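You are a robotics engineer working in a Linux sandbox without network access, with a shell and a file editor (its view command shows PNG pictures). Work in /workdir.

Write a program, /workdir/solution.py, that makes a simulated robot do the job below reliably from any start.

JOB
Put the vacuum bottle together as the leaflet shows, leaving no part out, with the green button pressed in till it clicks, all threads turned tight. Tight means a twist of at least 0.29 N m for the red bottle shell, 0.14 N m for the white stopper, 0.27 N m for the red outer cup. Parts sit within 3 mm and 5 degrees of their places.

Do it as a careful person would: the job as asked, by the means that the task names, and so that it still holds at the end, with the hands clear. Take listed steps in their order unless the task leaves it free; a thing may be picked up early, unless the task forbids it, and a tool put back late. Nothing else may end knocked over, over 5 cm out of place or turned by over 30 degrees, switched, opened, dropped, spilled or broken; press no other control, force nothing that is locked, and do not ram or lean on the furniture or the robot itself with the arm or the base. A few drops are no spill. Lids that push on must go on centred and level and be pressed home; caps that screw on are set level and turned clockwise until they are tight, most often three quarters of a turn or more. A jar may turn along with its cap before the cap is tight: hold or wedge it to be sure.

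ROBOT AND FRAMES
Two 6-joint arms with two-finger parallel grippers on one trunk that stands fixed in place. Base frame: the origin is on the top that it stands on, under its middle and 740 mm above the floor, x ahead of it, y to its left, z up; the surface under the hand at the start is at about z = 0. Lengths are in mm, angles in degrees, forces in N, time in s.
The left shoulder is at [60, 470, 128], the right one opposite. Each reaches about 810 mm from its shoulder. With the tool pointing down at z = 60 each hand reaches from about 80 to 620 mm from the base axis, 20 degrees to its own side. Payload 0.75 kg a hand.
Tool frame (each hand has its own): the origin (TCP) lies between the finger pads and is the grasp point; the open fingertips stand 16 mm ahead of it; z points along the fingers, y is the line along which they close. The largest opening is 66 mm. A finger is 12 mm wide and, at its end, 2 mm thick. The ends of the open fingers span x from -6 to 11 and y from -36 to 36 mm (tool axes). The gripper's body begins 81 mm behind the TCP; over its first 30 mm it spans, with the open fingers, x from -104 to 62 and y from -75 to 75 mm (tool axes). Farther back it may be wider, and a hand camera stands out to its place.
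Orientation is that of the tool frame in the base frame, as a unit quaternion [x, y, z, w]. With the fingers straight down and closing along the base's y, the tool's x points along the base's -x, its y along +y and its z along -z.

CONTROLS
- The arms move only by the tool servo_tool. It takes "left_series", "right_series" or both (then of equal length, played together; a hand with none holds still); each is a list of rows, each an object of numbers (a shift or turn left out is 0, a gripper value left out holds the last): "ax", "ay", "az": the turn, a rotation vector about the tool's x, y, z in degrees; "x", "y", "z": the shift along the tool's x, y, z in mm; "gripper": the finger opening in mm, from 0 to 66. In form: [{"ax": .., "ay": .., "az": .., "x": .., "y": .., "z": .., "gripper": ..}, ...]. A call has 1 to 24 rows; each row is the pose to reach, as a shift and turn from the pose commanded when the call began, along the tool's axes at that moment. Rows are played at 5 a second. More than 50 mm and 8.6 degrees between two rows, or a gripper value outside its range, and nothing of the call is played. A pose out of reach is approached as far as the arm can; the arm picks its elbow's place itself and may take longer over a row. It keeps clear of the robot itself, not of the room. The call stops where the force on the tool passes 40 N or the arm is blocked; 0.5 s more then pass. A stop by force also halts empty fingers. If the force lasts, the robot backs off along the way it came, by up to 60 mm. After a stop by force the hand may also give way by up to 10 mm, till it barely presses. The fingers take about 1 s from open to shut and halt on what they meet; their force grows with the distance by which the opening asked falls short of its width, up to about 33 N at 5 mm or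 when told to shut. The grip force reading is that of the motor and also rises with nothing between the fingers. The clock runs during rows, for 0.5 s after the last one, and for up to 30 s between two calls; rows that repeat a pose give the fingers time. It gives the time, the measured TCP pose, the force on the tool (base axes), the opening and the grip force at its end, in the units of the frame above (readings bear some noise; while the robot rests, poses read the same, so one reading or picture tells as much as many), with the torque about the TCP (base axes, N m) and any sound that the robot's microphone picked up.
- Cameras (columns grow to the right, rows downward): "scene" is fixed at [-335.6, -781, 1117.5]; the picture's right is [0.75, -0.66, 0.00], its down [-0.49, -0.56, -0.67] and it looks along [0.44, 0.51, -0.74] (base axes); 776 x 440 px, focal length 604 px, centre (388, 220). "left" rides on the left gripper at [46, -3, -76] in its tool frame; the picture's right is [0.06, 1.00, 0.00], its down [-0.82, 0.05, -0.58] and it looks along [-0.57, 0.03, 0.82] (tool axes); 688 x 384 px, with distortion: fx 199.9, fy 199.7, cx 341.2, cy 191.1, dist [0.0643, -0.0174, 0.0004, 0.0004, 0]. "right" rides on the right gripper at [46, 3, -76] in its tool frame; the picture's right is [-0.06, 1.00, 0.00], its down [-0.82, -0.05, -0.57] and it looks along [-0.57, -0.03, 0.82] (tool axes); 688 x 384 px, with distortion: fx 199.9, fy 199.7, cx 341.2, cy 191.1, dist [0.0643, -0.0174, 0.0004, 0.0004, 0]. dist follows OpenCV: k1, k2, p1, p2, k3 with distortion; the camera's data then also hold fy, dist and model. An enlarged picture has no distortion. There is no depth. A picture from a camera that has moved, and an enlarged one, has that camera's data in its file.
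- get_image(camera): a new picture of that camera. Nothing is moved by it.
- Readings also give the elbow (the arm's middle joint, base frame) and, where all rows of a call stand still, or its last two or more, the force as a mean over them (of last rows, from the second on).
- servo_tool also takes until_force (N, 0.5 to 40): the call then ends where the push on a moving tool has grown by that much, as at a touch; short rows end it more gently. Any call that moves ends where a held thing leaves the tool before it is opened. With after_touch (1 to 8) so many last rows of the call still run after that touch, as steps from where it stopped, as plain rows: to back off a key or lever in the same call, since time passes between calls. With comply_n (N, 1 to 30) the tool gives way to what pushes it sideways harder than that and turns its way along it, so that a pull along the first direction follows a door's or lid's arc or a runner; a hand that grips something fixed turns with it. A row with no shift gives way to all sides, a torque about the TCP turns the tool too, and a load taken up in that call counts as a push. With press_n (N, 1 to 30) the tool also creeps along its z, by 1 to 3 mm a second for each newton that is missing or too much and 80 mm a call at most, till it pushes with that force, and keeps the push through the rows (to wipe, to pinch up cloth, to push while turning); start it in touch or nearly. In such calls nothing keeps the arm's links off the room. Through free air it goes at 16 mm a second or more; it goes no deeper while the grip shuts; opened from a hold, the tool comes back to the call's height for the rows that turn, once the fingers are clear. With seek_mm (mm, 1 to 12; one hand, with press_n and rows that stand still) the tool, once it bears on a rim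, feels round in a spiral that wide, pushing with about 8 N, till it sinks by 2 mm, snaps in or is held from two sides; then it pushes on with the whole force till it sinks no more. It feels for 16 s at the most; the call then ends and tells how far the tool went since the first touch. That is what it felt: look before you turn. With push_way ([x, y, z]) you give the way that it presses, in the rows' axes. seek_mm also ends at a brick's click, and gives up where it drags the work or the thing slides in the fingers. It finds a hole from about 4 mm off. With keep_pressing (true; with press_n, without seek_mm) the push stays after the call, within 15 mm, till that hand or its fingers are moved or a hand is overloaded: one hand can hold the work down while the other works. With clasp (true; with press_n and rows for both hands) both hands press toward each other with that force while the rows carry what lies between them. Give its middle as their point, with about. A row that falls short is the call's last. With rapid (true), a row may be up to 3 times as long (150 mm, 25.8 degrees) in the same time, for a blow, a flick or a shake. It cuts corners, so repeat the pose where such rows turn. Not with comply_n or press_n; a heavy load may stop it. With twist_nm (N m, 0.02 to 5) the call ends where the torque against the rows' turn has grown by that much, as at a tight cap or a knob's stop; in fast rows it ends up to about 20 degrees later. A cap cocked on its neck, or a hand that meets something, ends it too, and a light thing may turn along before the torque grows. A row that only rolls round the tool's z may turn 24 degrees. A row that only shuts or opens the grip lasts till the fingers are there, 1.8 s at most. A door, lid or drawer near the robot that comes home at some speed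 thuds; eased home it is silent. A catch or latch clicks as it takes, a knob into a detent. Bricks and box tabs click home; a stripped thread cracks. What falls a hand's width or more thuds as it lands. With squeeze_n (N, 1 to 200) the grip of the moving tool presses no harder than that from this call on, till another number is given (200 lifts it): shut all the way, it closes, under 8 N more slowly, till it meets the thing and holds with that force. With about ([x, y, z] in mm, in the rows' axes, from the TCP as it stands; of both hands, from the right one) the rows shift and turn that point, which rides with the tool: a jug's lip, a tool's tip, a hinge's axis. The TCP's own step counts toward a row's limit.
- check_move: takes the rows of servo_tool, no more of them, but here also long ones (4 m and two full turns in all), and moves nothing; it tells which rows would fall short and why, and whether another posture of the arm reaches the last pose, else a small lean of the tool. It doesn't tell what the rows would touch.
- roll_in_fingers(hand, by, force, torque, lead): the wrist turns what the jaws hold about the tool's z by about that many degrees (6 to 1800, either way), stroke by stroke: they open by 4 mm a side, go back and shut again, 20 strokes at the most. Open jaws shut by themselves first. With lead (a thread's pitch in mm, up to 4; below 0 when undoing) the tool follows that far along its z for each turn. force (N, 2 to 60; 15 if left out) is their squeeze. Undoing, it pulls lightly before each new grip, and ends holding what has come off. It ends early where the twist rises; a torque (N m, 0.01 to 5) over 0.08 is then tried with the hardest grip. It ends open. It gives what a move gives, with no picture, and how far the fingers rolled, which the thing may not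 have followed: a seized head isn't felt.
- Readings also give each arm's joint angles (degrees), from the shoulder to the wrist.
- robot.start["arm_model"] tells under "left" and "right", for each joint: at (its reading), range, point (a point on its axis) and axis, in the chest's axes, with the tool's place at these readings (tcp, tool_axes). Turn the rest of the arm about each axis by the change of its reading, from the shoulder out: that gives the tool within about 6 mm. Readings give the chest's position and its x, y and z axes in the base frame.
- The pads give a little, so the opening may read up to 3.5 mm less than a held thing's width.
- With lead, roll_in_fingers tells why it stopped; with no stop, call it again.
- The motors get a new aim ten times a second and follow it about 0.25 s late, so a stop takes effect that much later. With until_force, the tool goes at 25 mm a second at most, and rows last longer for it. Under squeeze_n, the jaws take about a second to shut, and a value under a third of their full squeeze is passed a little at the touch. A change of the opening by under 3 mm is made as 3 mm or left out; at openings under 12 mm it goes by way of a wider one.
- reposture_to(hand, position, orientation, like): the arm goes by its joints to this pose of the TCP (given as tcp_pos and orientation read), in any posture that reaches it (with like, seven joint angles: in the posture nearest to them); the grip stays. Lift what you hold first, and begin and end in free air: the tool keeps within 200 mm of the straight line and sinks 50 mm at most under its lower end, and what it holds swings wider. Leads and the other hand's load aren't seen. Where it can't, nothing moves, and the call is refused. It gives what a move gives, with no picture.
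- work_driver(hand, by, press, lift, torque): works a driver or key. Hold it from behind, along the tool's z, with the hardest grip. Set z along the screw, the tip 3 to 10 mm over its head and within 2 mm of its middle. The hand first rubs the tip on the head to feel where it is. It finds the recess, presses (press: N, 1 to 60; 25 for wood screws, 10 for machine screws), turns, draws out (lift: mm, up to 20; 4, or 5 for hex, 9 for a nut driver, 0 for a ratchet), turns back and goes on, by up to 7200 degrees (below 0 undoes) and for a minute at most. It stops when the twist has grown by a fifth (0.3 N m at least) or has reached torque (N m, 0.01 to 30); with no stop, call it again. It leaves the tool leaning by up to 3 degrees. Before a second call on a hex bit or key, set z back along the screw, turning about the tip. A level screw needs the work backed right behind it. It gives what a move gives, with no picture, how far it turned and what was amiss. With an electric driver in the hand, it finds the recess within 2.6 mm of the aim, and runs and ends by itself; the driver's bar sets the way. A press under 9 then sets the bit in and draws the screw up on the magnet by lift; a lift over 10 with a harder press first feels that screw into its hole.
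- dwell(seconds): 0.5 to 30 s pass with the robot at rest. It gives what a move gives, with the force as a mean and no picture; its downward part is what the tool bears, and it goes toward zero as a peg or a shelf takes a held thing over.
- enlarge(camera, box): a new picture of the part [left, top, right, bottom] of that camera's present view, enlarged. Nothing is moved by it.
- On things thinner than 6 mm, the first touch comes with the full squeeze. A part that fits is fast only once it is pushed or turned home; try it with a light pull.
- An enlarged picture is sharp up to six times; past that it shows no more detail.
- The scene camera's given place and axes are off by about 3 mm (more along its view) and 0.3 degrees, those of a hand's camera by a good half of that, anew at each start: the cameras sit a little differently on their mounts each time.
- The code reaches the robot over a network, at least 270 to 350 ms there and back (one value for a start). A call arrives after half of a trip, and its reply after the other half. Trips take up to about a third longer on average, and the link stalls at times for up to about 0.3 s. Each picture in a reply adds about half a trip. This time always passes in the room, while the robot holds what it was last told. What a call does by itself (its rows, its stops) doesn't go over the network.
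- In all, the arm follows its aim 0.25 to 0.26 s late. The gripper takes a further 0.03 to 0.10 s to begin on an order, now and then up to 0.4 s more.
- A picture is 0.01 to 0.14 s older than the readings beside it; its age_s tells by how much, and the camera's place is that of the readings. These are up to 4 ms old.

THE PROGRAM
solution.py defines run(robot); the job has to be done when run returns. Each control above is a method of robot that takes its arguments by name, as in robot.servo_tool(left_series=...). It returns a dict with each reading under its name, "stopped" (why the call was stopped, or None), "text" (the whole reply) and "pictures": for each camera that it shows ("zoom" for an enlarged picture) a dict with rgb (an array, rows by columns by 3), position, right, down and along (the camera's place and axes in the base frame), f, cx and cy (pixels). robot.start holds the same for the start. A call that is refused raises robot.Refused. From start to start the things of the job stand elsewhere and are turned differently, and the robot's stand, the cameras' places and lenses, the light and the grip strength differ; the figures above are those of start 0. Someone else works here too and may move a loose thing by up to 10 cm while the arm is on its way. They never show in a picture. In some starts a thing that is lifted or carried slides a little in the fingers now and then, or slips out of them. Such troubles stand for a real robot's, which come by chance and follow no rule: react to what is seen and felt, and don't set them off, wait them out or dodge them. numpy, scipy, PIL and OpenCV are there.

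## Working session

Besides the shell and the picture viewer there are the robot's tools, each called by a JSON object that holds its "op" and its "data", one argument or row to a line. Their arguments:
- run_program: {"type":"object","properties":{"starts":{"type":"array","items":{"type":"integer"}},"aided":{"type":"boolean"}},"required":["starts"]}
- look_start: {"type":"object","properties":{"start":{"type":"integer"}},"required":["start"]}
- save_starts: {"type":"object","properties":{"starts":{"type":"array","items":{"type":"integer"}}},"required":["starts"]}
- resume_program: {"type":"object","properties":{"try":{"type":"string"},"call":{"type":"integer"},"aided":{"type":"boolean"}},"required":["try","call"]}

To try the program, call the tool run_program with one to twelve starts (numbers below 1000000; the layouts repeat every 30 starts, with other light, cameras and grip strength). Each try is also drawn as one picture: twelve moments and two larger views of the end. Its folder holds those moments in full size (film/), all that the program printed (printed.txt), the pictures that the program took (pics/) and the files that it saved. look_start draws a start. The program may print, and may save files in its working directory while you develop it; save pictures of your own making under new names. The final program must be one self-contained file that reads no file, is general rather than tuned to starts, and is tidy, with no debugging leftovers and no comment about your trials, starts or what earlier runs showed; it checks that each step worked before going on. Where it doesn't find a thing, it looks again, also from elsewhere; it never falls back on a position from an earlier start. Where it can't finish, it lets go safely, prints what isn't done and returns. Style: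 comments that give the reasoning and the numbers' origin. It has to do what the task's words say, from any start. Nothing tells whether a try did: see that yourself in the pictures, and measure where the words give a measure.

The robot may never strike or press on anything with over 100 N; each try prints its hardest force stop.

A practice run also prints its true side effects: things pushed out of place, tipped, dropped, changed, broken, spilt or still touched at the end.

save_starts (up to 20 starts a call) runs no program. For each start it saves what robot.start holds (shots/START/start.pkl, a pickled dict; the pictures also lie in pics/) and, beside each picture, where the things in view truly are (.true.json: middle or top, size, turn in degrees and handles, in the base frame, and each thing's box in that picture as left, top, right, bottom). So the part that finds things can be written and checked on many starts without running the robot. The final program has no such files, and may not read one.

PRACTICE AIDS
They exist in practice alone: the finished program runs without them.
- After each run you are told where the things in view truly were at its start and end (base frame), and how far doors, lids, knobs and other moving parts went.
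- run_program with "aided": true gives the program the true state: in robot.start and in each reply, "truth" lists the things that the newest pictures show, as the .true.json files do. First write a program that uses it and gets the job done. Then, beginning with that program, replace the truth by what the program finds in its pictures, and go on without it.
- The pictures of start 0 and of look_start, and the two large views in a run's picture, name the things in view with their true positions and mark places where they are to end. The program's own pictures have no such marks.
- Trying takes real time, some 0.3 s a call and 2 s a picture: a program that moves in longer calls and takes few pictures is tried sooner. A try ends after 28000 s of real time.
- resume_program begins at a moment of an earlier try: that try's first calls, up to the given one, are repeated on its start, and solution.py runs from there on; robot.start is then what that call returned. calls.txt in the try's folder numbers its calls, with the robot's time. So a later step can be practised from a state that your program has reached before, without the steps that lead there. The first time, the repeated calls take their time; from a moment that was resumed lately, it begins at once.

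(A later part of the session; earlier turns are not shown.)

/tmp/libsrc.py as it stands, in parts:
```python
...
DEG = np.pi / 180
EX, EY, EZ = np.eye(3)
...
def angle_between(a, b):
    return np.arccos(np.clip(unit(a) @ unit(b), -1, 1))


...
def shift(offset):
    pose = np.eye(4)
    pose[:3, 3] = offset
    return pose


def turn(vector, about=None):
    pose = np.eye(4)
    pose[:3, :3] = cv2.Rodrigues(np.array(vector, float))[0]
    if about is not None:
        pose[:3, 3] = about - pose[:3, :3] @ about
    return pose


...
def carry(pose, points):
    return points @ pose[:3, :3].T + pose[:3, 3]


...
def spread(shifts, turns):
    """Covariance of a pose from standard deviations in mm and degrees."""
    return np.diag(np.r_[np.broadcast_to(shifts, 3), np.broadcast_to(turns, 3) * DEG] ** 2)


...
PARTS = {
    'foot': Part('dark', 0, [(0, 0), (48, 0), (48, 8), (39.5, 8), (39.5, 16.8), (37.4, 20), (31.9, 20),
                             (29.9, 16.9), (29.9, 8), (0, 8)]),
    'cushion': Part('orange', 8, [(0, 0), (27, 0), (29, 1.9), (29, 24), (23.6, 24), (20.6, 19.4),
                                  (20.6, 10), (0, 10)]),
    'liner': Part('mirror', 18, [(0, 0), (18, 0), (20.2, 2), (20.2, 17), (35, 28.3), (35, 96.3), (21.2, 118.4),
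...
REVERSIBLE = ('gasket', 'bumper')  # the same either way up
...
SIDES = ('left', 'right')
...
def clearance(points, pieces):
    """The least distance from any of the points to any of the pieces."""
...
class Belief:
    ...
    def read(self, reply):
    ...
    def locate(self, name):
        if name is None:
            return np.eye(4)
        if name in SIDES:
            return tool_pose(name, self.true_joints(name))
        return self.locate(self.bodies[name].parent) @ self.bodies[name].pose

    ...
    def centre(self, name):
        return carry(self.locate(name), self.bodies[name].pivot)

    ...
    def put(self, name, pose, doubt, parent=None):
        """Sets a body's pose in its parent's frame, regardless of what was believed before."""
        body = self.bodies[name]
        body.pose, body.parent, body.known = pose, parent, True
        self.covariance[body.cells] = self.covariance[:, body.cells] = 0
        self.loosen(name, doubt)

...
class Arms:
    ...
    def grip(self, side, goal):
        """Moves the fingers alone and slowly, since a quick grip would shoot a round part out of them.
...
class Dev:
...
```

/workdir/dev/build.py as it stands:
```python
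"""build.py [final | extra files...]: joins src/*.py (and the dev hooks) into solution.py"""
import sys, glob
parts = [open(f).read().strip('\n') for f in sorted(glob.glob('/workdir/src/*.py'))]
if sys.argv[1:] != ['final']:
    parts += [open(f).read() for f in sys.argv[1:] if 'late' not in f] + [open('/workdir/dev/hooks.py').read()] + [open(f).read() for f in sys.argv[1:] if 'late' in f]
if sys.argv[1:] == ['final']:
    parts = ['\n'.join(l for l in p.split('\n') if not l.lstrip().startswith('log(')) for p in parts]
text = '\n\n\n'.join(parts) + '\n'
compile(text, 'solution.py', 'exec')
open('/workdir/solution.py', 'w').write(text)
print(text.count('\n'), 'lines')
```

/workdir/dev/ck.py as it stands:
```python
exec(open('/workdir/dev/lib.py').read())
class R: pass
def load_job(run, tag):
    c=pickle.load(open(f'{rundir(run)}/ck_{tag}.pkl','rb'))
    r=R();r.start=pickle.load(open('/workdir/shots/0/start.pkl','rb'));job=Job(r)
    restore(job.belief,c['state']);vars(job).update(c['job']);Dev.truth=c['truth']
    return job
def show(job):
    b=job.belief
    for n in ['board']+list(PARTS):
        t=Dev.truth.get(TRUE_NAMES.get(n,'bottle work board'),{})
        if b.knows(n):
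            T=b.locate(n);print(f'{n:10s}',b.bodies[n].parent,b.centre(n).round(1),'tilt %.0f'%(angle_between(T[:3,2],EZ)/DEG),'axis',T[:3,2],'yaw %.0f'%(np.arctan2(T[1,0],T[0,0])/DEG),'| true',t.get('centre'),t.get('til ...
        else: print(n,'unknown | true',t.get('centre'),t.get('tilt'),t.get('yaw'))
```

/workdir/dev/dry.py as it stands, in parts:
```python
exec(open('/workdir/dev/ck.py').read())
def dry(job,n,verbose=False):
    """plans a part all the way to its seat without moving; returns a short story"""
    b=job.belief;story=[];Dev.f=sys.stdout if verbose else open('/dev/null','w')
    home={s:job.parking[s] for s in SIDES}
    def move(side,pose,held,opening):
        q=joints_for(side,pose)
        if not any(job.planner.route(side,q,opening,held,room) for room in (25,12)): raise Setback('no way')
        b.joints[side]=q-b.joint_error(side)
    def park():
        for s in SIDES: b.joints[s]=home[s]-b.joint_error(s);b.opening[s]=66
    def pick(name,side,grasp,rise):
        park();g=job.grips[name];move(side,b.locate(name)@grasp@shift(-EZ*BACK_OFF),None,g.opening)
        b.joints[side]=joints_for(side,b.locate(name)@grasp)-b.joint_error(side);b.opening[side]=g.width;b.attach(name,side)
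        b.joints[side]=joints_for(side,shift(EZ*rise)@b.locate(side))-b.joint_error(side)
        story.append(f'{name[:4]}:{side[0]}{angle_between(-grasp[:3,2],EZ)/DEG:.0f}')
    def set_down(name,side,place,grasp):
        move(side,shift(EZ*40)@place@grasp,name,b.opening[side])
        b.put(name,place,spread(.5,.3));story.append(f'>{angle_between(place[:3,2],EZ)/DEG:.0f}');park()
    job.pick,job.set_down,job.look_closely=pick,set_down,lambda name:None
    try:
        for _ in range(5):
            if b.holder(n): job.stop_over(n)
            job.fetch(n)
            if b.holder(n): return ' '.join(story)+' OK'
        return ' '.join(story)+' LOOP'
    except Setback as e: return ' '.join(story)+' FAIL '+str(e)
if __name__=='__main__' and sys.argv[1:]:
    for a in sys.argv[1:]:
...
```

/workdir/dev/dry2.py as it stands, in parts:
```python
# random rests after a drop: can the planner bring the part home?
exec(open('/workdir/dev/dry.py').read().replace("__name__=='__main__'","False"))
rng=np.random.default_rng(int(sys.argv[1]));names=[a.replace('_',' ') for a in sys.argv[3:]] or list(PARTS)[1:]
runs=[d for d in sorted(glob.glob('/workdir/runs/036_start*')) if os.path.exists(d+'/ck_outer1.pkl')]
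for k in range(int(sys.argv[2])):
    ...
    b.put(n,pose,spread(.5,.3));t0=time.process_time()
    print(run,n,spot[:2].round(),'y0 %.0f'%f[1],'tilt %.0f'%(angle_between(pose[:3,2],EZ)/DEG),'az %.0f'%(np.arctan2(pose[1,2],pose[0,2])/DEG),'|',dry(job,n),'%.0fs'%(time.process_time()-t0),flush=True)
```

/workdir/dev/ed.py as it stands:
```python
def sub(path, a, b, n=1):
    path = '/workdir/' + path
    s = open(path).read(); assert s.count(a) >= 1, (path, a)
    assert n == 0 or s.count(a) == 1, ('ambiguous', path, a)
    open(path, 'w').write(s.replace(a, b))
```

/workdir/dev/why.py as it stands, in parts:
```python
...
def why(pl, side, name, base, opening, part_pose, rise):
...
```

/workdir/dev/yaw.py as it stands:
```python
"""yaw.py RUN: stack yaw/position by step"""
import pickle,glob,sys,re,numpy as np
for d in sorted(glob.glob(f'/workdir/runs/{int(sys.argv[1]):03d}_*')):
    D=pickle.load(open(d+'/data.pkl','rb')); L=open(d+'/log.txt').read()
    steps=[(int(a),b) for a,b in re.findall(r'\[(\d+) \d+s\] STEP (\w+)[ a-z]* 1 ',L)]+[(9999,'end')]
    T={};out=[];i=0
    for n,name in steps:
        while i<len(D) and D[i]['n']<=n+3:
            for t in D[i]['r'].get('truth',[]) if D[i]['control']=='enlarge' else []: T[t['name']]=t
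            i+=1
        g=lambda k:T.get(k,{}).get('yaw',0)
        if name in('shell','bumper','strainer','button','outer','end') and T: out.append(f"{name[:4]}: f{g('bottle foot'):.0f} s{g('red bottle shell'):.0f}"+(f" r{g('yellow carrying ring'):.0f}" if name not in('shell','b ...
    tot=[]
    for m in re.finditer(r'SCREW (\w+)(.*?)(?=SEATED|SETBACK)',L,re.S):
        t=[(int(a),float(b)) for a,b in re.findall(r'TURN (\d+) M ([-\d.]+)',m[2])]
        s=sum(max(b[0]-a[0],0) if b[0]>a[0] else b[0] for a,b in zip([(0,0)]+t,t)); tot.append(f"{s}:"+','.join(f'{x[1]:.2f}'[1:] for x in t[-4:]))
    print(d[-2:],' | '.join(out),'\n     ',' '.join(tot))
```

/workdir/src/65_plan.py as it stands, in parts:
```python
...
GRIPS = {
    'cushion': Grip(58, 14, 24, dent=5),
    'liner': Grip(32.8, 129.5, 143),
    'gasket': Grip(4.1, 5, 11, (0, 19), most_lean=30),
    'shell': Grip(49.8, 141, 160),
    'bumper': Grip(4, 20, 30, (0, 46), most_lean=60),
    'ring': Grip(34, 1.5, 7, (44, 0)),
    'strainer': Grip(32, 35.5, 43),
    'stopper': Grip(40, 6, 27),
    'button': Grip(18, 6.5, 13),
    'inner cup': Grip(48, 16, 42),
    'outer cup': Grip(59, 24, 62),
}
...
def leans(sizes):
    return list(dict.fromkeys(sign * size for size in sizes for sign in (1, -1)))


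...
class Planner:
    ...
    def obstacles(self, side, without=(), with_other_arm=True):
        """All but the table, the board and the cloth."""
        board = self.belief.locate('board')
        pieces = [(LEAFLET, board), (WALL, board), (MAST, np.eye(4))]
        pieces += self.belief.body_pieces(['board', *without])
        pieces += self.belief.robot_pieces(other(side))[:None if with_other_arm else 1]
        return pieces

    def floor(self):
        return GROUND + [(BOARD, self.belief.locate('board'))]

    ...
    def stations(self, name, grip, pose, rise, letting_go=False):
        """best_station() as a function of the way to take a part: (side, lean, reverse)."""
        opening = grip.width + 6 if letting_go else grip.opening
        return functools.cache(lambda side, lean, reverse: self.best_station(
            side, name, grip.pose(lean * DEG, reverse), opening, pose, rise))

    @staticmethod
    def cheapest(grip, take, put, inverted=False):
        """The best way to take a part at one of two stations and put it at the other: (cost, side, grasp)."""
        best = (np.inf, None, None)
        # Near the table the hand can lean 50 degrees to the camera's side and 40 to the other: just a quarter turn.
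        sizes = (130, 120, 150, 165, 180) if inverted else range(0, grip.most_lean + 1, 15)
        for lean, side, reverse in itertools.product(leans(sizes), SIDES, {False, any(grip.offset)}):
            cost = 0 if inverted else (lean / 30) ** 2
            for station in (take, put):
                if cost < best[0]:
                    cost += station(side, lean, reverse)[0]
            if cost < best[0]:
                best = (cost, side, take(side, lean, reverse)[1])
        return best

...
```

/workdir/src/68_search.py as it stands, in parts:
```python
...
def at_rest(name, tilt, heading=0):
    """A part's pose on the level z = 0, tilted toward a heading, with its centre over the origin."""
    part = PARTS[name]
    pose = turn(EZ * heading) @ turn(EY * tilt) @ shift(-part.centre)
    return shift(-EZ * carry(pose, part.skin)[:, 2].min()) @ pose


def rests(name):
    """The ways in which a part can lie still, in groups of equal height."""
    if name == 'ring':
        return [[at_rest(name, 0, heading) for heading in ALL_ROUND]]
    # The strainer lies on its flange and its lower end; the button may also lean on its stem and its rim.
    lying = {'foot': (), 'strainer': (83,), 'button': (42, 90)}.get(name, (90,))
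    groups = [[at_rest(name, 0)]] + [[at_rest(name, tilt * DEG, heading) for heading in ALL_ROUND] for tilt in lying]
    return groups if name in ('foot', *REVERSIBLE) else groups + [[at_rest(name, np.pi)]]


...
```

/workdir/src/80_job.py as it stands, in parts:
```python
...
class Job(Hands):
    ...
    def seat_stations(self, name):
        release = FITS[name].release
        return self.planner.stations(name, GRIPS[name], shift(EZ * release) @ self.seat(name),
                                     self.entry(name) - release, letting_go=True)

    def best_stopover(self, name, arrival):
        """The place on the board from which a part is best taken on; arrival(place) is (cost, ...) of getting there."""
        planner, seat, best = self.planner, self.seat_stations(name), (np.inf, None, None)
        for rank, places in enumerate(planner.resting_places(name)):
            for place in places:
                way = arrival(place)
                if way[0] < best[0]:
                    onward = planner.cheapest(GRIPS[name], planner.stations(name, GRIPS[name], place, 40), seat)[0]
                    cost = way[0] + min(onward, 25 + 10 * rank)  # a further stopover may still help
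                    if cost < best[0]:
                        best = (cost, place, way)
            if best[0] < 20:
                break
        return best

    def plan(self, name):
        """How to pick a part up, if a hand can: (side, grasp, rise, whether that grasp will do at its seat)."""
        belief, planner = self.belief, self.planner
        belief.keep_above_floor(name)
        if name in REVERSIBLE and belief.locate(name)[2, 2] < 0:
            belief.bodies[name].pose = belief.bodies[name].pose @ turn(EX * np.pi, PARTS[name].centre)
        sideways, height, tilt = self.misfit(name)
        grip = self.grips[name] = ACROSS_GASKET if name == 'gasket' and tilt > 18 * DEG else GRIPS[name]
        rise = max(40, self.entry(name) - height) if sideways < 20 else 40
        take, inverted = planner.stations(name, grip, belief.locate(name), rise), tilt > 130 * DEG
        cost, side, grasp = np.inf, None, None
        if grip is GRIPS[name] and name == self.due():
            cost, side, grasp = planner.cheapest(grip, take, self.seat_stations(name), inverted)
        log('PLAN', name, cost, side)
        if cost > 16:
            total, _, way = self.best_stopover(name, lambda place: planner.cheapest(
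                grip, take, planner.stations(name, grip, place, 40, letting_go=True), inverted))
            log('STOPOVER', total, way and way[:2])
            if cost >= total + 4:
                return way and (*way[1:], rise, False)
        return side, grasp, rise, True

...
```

```bash
cd /workdir && python3 - <<'EOF'
import sys; sys.path.insert(0,'/workdir/dev')
from ed import sub
sub('src/65_plan.py','''    def cheapest(grip, take, put, inverted=False):
        """The best way to take a part at one of two stations and put it at the other: (cost, side, grasp)."""
        best = (np.inf, None, None)
        # Near the table the hand can lean 50 degrees to the camera's side and 40 to the other: just a quarter turn.
        sizes = (130, 120, 150, 165, 180) if inverted else range(0, grip.most_lean + 1, 15)
        for lean, side, reverse in itertools.product(leans(sizes), SIDES, {False, any(grip.offset)}):
''','''    def cheapest(grip, take, put, tilt):
        """The best way to take a part that rests at some tilt from one of two stations and put it at
        the other: (cost, side, grasp)."""
        best, inverted = (np.inf, None, None), tilt > 130 * DEG
        sizes = [] if inverted else list(range(0, grip.most_lean + 1, 15))
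        # Near the table the hand can lean 50 degrees to the camera's side and 40 to the other: just a quarter turn.
        if tilt > 60 * DEG and not any(grip.offset):
            sizes += [130, 120, 150, 165, 180] if inverted else [105, 120, 130]
        for lean, side, reverse in itertools.product(leans(sizes), SIDES, {False, any(grip.offset)}):
''')
sub('src/80_job.py','''                    onward = planner.cheapest(GRIPS[name], planner.stations(name, GRIPS[name], place, 40), seat)[0]
''','''                    take = planner.stations(name, GRIPS[name], place, 40)
                    onward = planner.cheapest(GRIPS[name], take, seat, angle_between(place[:3, 2], EZ))[0]
''')
sub('src/80_job.py','''        take, inverted = planner.stations(name, grip, belief.locate(name), rise), tilt > 130 * DEG
''','''        take = planner.stations(name, grip, belief.locate(name), rise)
''')
sub('src/80_job.py','''self.seat_stations(name), inverted)''','''self.seat_stations(name), tilt)''')
sub('src/80_job.py','''letting_go=True), inverted))''','''letting_go=True), tilt))''')
sub('src/68_search.py','''    return groups if name in ('foot', *REVERSIBLE) else groups + [[at_rest(name, np.pi)]]''','''    if name not in ('foot', 'liner', 'shell', *REVERSIBLE):  # the tall ones do not stay on their necks
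        groups.append([at_rest(name, np.pi)])
    return groups''')
EOF
cat > /tmp/t1.py <<'EOF'
exec(open('/workdir/dev/dry.py').read().replace("__name__=='__main__'","False"))
rng=np.random.default_rng(int(sys.argv[1]))
runs=[d for d in sorted(glob.glob('/workdir/runs/036_start*')) if os.path.exists(d+'/ck_outer1.pkl')]
names=['gasket','bumper','ring','strainer','stopper','button','inner cup','outer cup','shell','liner']
for k in range(40):
    n=names[k%len(names)];d=runs[rng.integers(len(runs))];run='36_'+d.split('start')[1]
    job=load_job(run,n.split()[0]+'1');b=job.belief;Dev.f=open('/dev/null','w')
    groups=rests(n);f=b.centre('foot')
    while True:
        gi=rng.integers(len(groups));g=groups[gi];pose=turn(EZ*rng.uniform(0,6.3))@g[0];a=rng.uniform(0,6.3);r=rng.uniform(55,130)
        spot=np.r_[f[:2]+r*np.array([np.cos(a),np.sin(a)]),0]
        pose=shift(spot+EZ*(8+b.locate('board')[2,3]))@pose;pts=carry(pose,PARTS[n].skin)
        if 1<clearance(pts,job.planner.obstacles('left',[n]))<30 and clearance(pts,job.planner.floor())>-.6: break
    b.put(n,pose,spread(.5,.3));t0=time.process_time()
    print(run,n,'r%.0f a%.0f'%(r,a/DEG),'y0 %.0f'%f[1],'tilt %.0f'%(angle_between(pose[:3,2],EZ)/DEG),'az %.0f'%(np.arctan2(pose[1,2],pose[0,2])/DEG%360),'|',dry(job,n),'%.0fs'%(time.process_time()-t0),flush=True)
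EOF
(timeout 500 python3 /tmp/t1.py 1 > /tmp/d1.txt 2>&1 &) ; timeout 500 python3 /tmp/t1.py 2 > /tmp/d2.txt 2>&1; sleep 3; cat /tmp/d1.txt /tmp/d2.txt | wc -l;  cat /tmp/d1.txt /tmp/d2.txt | grep -v "| [a-z]*:[lr][0-9]* OK" | cut -c1-150
```

```text
98
36_74 ring r85 a48 y0 -50 tilt 0 az 0 |  FAIL no hand can get at it 1s
36_66 button r75 a214 y0 7 tilt 90 az 308 | butt:l130 >90 butt:l45 OK 42s
36_69 inner cup r76 a302 y0 -43 tilt 180 az 260 | inne:r130 >90 inne:r45 OK 25s
36_75 outer cup r106 a9 y0 16 tilt 180 az 213 | oute:l150 >90 oute:l30 OK 39s
36_77 gasket r81 a292 y0 -40 tilt 90 az 228 | gask:r30 >0 gask:r0 OK 10s
36_66 strainer r70 a40 y0 7 tilt 83 az 133 |  FAIL no hand can get at it 1s
36_64 button r71 a176 y0 59 tilt 90 az 28 | butt:l120 >90 butt:l45 OK 57s
36_63 gasket r84 a203 y0 10 tilt 90 az 80 | gask:r105 >90 gask:r30 >0 gask:r15 OK 32s
36_76 ring r96 a348 y0 9 tilt 0 az 0 | ring:r15 >0 ring:r15 OK 3s
36_75 button r82 a43 y0 16 tilt 180 az 8 | butt:l130 >90 butt:l45 OK 23s
36_71 gasket r63 a42 y0 62 tilt 90 az 225 | shel:l90 >0 gask:l120 >90 gask:l30 >0 gask:l0 OK 45s
36_80 stopper r97 a139 y0 56 tilt 180 az 20 | stop:r130 >90 stop:r45 OK 30s
36_74 button r129 a50 y0 -53 tilt 90 az 76 | inne:l0 >0 butt:l45 OK 11s
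35 |  FAIL no hand can get at it 1s
36_74 inner cup [349.  26.] y0 -53 tilt 180 az 59 | inne:l130 >90 inne:r30 OK 30s
36_63 outer cup [ 517. -430.] y0 12 tilt 180 az -11 | oute:r130 >90 oute:r30 OK 31s
36_66 liner [306. -88.] y0 5 tilt 180 az -5 |  FAIL no hand can get at it 0s
36_66 shell [459. 226.] y0 6 tilt 180 az -69 |  FAIL no hand can get at it 0s
36_64 inner cup [408. -52.] y0 59 tilt 180 az 108 | inne:l130 >90 inne:l45 OK 34s
36_77 strainer r88 a311 y0 -45 tilt 180 az 214 | stra:r130 >83 stra:l45 OK 11s
36_71 stopper r92 a299 y0 59 tilt 180 az 222 | stop:r130 >90 stop:r45 OK 24s
36_80 gasket r77 a15 y0 61 tilt 90 az 200 | shel:l30 >0 stra:l0 >0 gask:l105 >90 gask:r30 >0 gask:l15 OK 75s
36_80 ring r117 a290 y0 56 tilt 0 az 0 | ring:r30 >0 ring:r15 OK 4s
36_80 strainer r70 a242 y0 56 tilt 83 az 327 |  FAIL no hand can get at it 1s
36_71 button r62 a252 y0 58 tilt 90 az 130 |  FAIL no hand can get at it 1s
36_66 gasket r82 a169 y0 5 tilt 90 az 88 | gask:l30 >0 gask:l15 OK 11s
36_75 ring r81 a351 y0 15 tilt 0 az 0 |  FAIL no hand can get at it 0s
36_75 strainer r68 a345 y0 14 tilt 180 az 322 | stra:r130 >83 stra:l90 OK 14s
36_64 button r71 a233 y0 59 tilt 180 az 128 | butt:l130 >90 butt:l45 OK 33s
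36_63 stopper r82 a110 y0 11 tilt 180 az 52 | stop:l130 >90 stop:l30 OK 31s
36_75 button r76 a164 y0 16 tilt 90 az 258 | butt:l130 >90 butt:l45 OK 39s
36_74 inner cup r83 a187 y0 -53 tilt 180 az 305 | inne:l150 >90 inne:l45 OK 34s
36_80 outer cup r94 a144 y0 55 tilt 180 az 331 |  FAIL no way 47s
```

```bash
cd /workdir && dev/S 42_1058 | awk '/STEP ring 1/{p=1} /STEP strainer 1/{p=0} p'; python3 dev/yaw.py 42 2>&1 | tail -14; dev/S 42_1069 | grep -B12 -A8 "did not get round"
```

```text
[373 647s] STEP ring 1 
[377 654s] PLAN ring 4.50 left
[379 660s] ORIENT left False [0.42 0.41 0.42 0.35 0.42]
[379 660s] GONE ring ring 1.00 -0.79
[380 660s] FOUND ring left camera 0.96 98.10
[381 660s] SETBACK ring it lies otherwise than was thought
[383 669s] STEP ring 2 
[386 669s] PLAN ring 2.95 left
[395 685s] GRIP ring 31.60 32.40
[397 688s] HOVER ring 1.42 2.00
[400 694s] PECK ring 37 [0. 0. 0.]
[407 704s] PECK ring 25 [0. 0. 0.]
[415 715s] DOWN? ring [1.18 4.66 0.69]
[422 729s] ON SEAT? ring 1.15 0.44 1.48
[422 729s] SEATED? ring [1.15 0.44 1.48]
45 shel: f-90 s-90 | bump: f-97 s-98 | stra: f-97 s-98 r-92 | butt: f-82 s-89 r-82 | oute: f-82 s-89 r-82 | end: f-86 s-93 r-86 
      724:.28,.34,.36,.53 772:.26,.16,.15,.56 740:.09,.07,.09,.62
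58 shel: f-90 s129 | bump: f-95 s68 | stra: f-95 s68 r-92 | butt: f-104 s53 r-77 | end: f-104 s53 r-77 
      758:.28,.40,.48,.54 766:.07,.24,.12,.61
69 shel: f-90 s-1 | bump: f-95 s51 | stra: f-95 s51 r-90 | butt: f-100 s41 r-99 | oute: f-100 s41 r-99 | end: f-108 s33 r-108 
      826:.08,.10,.48,.56 740:.08,.14,.08,.55 740:.09,.09,.09,.61
76 end: f-90 s-44 r-35 
      
77 shel: f-90 s-64 | end: f-90 s-151 r-107 
      
79 shel: f-90 s-21 | bump: f-96 s43 | end: f-96 s43 r116 
      732:.10,.36,.42,.55
78 shel: f-90 s-119 | bump: f-118 s-118 | stra: f-118 s-118 r-92 | butt: f-120 s-119 r-95 | oute: f-120 s-119 r-95 | end: f-129 s-130 r-106 
      780:.47,.25,.45,.54 720:.08,.07,.10,.29 740:.09,.09,.06,.59
[122 191s] GRIP gasket 2.90 33.00
[124 193s] HOVER gasket 0.18 17.60
[126 199s] PECK gasket 21.60 [0. 0. 0.]
[135 211s] DOWN? gasket [ 0.51 17.34 0.62]
[142 224s] ON SEAT? gasket 0.48 16.83 1.16
[142 224s] PRESS gasket 0.29 ('right',) (0,)
[170 266s] ORIENT right False [0.67 0.67 0.67 0.67 0.67]
[173 274s] SEATED? gasket [0.84 0.26 1.48]
[173 274s] STEP shell 1 
[176 274s] GO AND SEE 0.09 left
[178 281s] ORIENT left True [0.77 0.77 0.71 0.77 0.77]
[179 281s] PLAN shell 12.40 left
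[195 305s] SETBACK shell the fingers did not get round it
[198 318s] STEP shell 2 
[199 318s] ON STACK? shell 0
[200 318s] FOUND shell scene camera 0.99 91.77
[203 318s] GO AND SEE 0.09 left
[206 327s] PLAN shell 12.44 left
[225 357s] GRIP shell 49.20 31.30
[227 359s] HOVER shell 1.21 6.00
[230 368s] PECK shell 155 [0. 0. 0.]
```

```bash
cd /workdir && V=3 W=200 dev/L 42_1069 179 196 | grep -v "joints\| board \| left  \|cushion\|liner\|foot\|gasket\|cup\|ring\|bumper\|strainer\|stopper"; cd runs/042_start1069; ls v18* v19*
```

```text
[179 281s] LOOK left camera f391
[179 281s]       + shell      q0.69 vis0.82 n248 sur0.8 jump [-0.   0.2 -0.4] [0.6 0.4 0.3] err[ 1.2  0.  -1.1] tilt 90.0/90
[179 281s] PLAN shell 12.40 left
[180 286s]   . servo l 12 tcp [493.7 166.4 147.3] lag [ 0.2  -1.07  0.22  0.05 -0.66  0.12] F [-3.5, 1.9, -0.4] M [0.05, 0.02, 0.03] w 66.00 0.00  
[181 289s]   . servo l 11 tcp [524.7 166.3 100.8] lag [ 0.28 -1.3   0.68  0.03 -0.83  0.36] F [-5.4, 4.0, -1.7] M [-0.05, 0.01, 0.01] w 66.00 0.10  
[182 289s] LOOK left camera f190
[182 289s]       + shell      q0.71 vis1.00 n339 sur1.3 jump [ 2.4  1.5 -1.8] [0.3 1.2 0.7] err[ 1.8 -0.3 -0.9] tilt 89.9/90
[183 289s] LOOK left camera f190
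[183 289s]       + shell      q0.70 vis1.00 n338 sur0.5 jump [-0.   0.2 -0.3] [-0.   0.2  0.1] err[ 1.7 -0.2 -0.9] tilt 89.9/90
[184 292s]   . servo l 2 tcp [525.3 168.6 101.5] lag [-0.43 -2.96  1.66  0.22 -1.34 -0.42] F [-1.2, 1.5, -0.5] M [-0.02, -0.05, -0.03] w 66.00 0.00  
[185 292s] LOOK left camera f301
[185 292s]       + shell      q0.66 vis1.00 n484 sur0.8 jump [-0.1  0.3 -0.3] [-0.1  0.3  0.1] err[ 1.7 -0.2 -0.7] tilt 89.9/90
[186 294s]   . servo l 2 tcp [524.5 166.9 101.6] lag [-0.01 -2.8   1.29  0.02 -0.73 -0.03] F [1.6, -0.9, -1.4] M [0.02, 0.0, -0.02] w 66.00 0.10  
[187 295s]   . servo l 2 tcp [525.7 168.  101.5] lag [-0.03 -1.83  1.25 -0.12 -0.62 -0.05] F [2.0, -0.3, 1.2] M [0.0, 0.04, 0.01] w 66.00 0.00  
[188 296s]   . servo l 2 tcp [524.  168.2 101.6] lag [-0.08 -2.9   1.41 -0.08 -1.17 -0.05] F [-2.1, 1.0, -2.0] M [-0.02, -0.04, -0.03] w 66.00 0.10  
[189 298s]   . servo l 7 tcp [525.  167.4  55.4] lag [-0.39 -1.01  0.91  0.22 -0.49 -0.24] F [0.8, 0.0, 0.8] M [0.02, 0.05, -0.06] w 66.00 0.00  
[190 298s] LOOK left camera f246
[190 298s]       + shell      q0.59 vis0.95 n447 sur1.5 jump [0.5 0.2 0.9] [-0.3  0.1 -0. ] err[ 1.3  0.1 -0.6] tilt 89.9/90
[191 300s]   . servo l 2 tcp [523.3 168.5  57. ] lag [-0.03 -1.92  0.88 -0.11 -1.09  0.2 ] F [-2.8, 1.8, -0.5] M [-0.02, -0.04, 0.04] w 66.00 0.10  
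[192 302s]   . servo l 2 tcp [525.2 167.1  60.9] lag [-0.06 -1.86  1.08  0.02 -1.09  0.2 ] F [-5.4, 2.5, -0.5] M [-0.09, 0.0, 0.04] w 66.00 0.10  
[193 303s]   . servo l 2 tcp [525.8 166.9  59.7] lag [-0.08 -1.88  1.7   0.02 -1.17 -0.03] F [2.5, -2.3, 0.7] M [0.03, -0.03, 0.01] w 66.00 0.00  
[194 304s]   . servo l 2 tcp [525.5 167.   58.5] lag [-0.06 -1.85  1.33  0.03 -0.68 -0.03] F [2.4, -1.8, 0.6] M [0.05, 0.02, -0.04] w 66.00 0.00  
[195 305s]   . servo l 2 tcp [525.5 167.   58.5] lag [-0.07 -1.87  1.49  0.02 -0.9  -0.03] F [-0.2, -0.1, 0.5] M [0.04, 0.0, -0.03] w 66.00 0.00  
[195 305s] SETBACK shell the fingers did not get round it
[196 307s]   . servo l 5 tcp [528.3 165.  106.5] lag [-0.02 -3.47  1.67  0.03 -1.36 -0.06] F [0.2, -0.3, -2.5] M [-0.05, -0.04, 0.03] w 66.00 0.10  
v182.jpg
v183.jpg
v185.jpg
v190.jpg
v199.jpg
```

```bash
cd /workdir
python3 dev/build.py dev/late_drop.py && python3 -m pyflakes solution.py 2>/dev/null | head
```

```text
2571 lines
```

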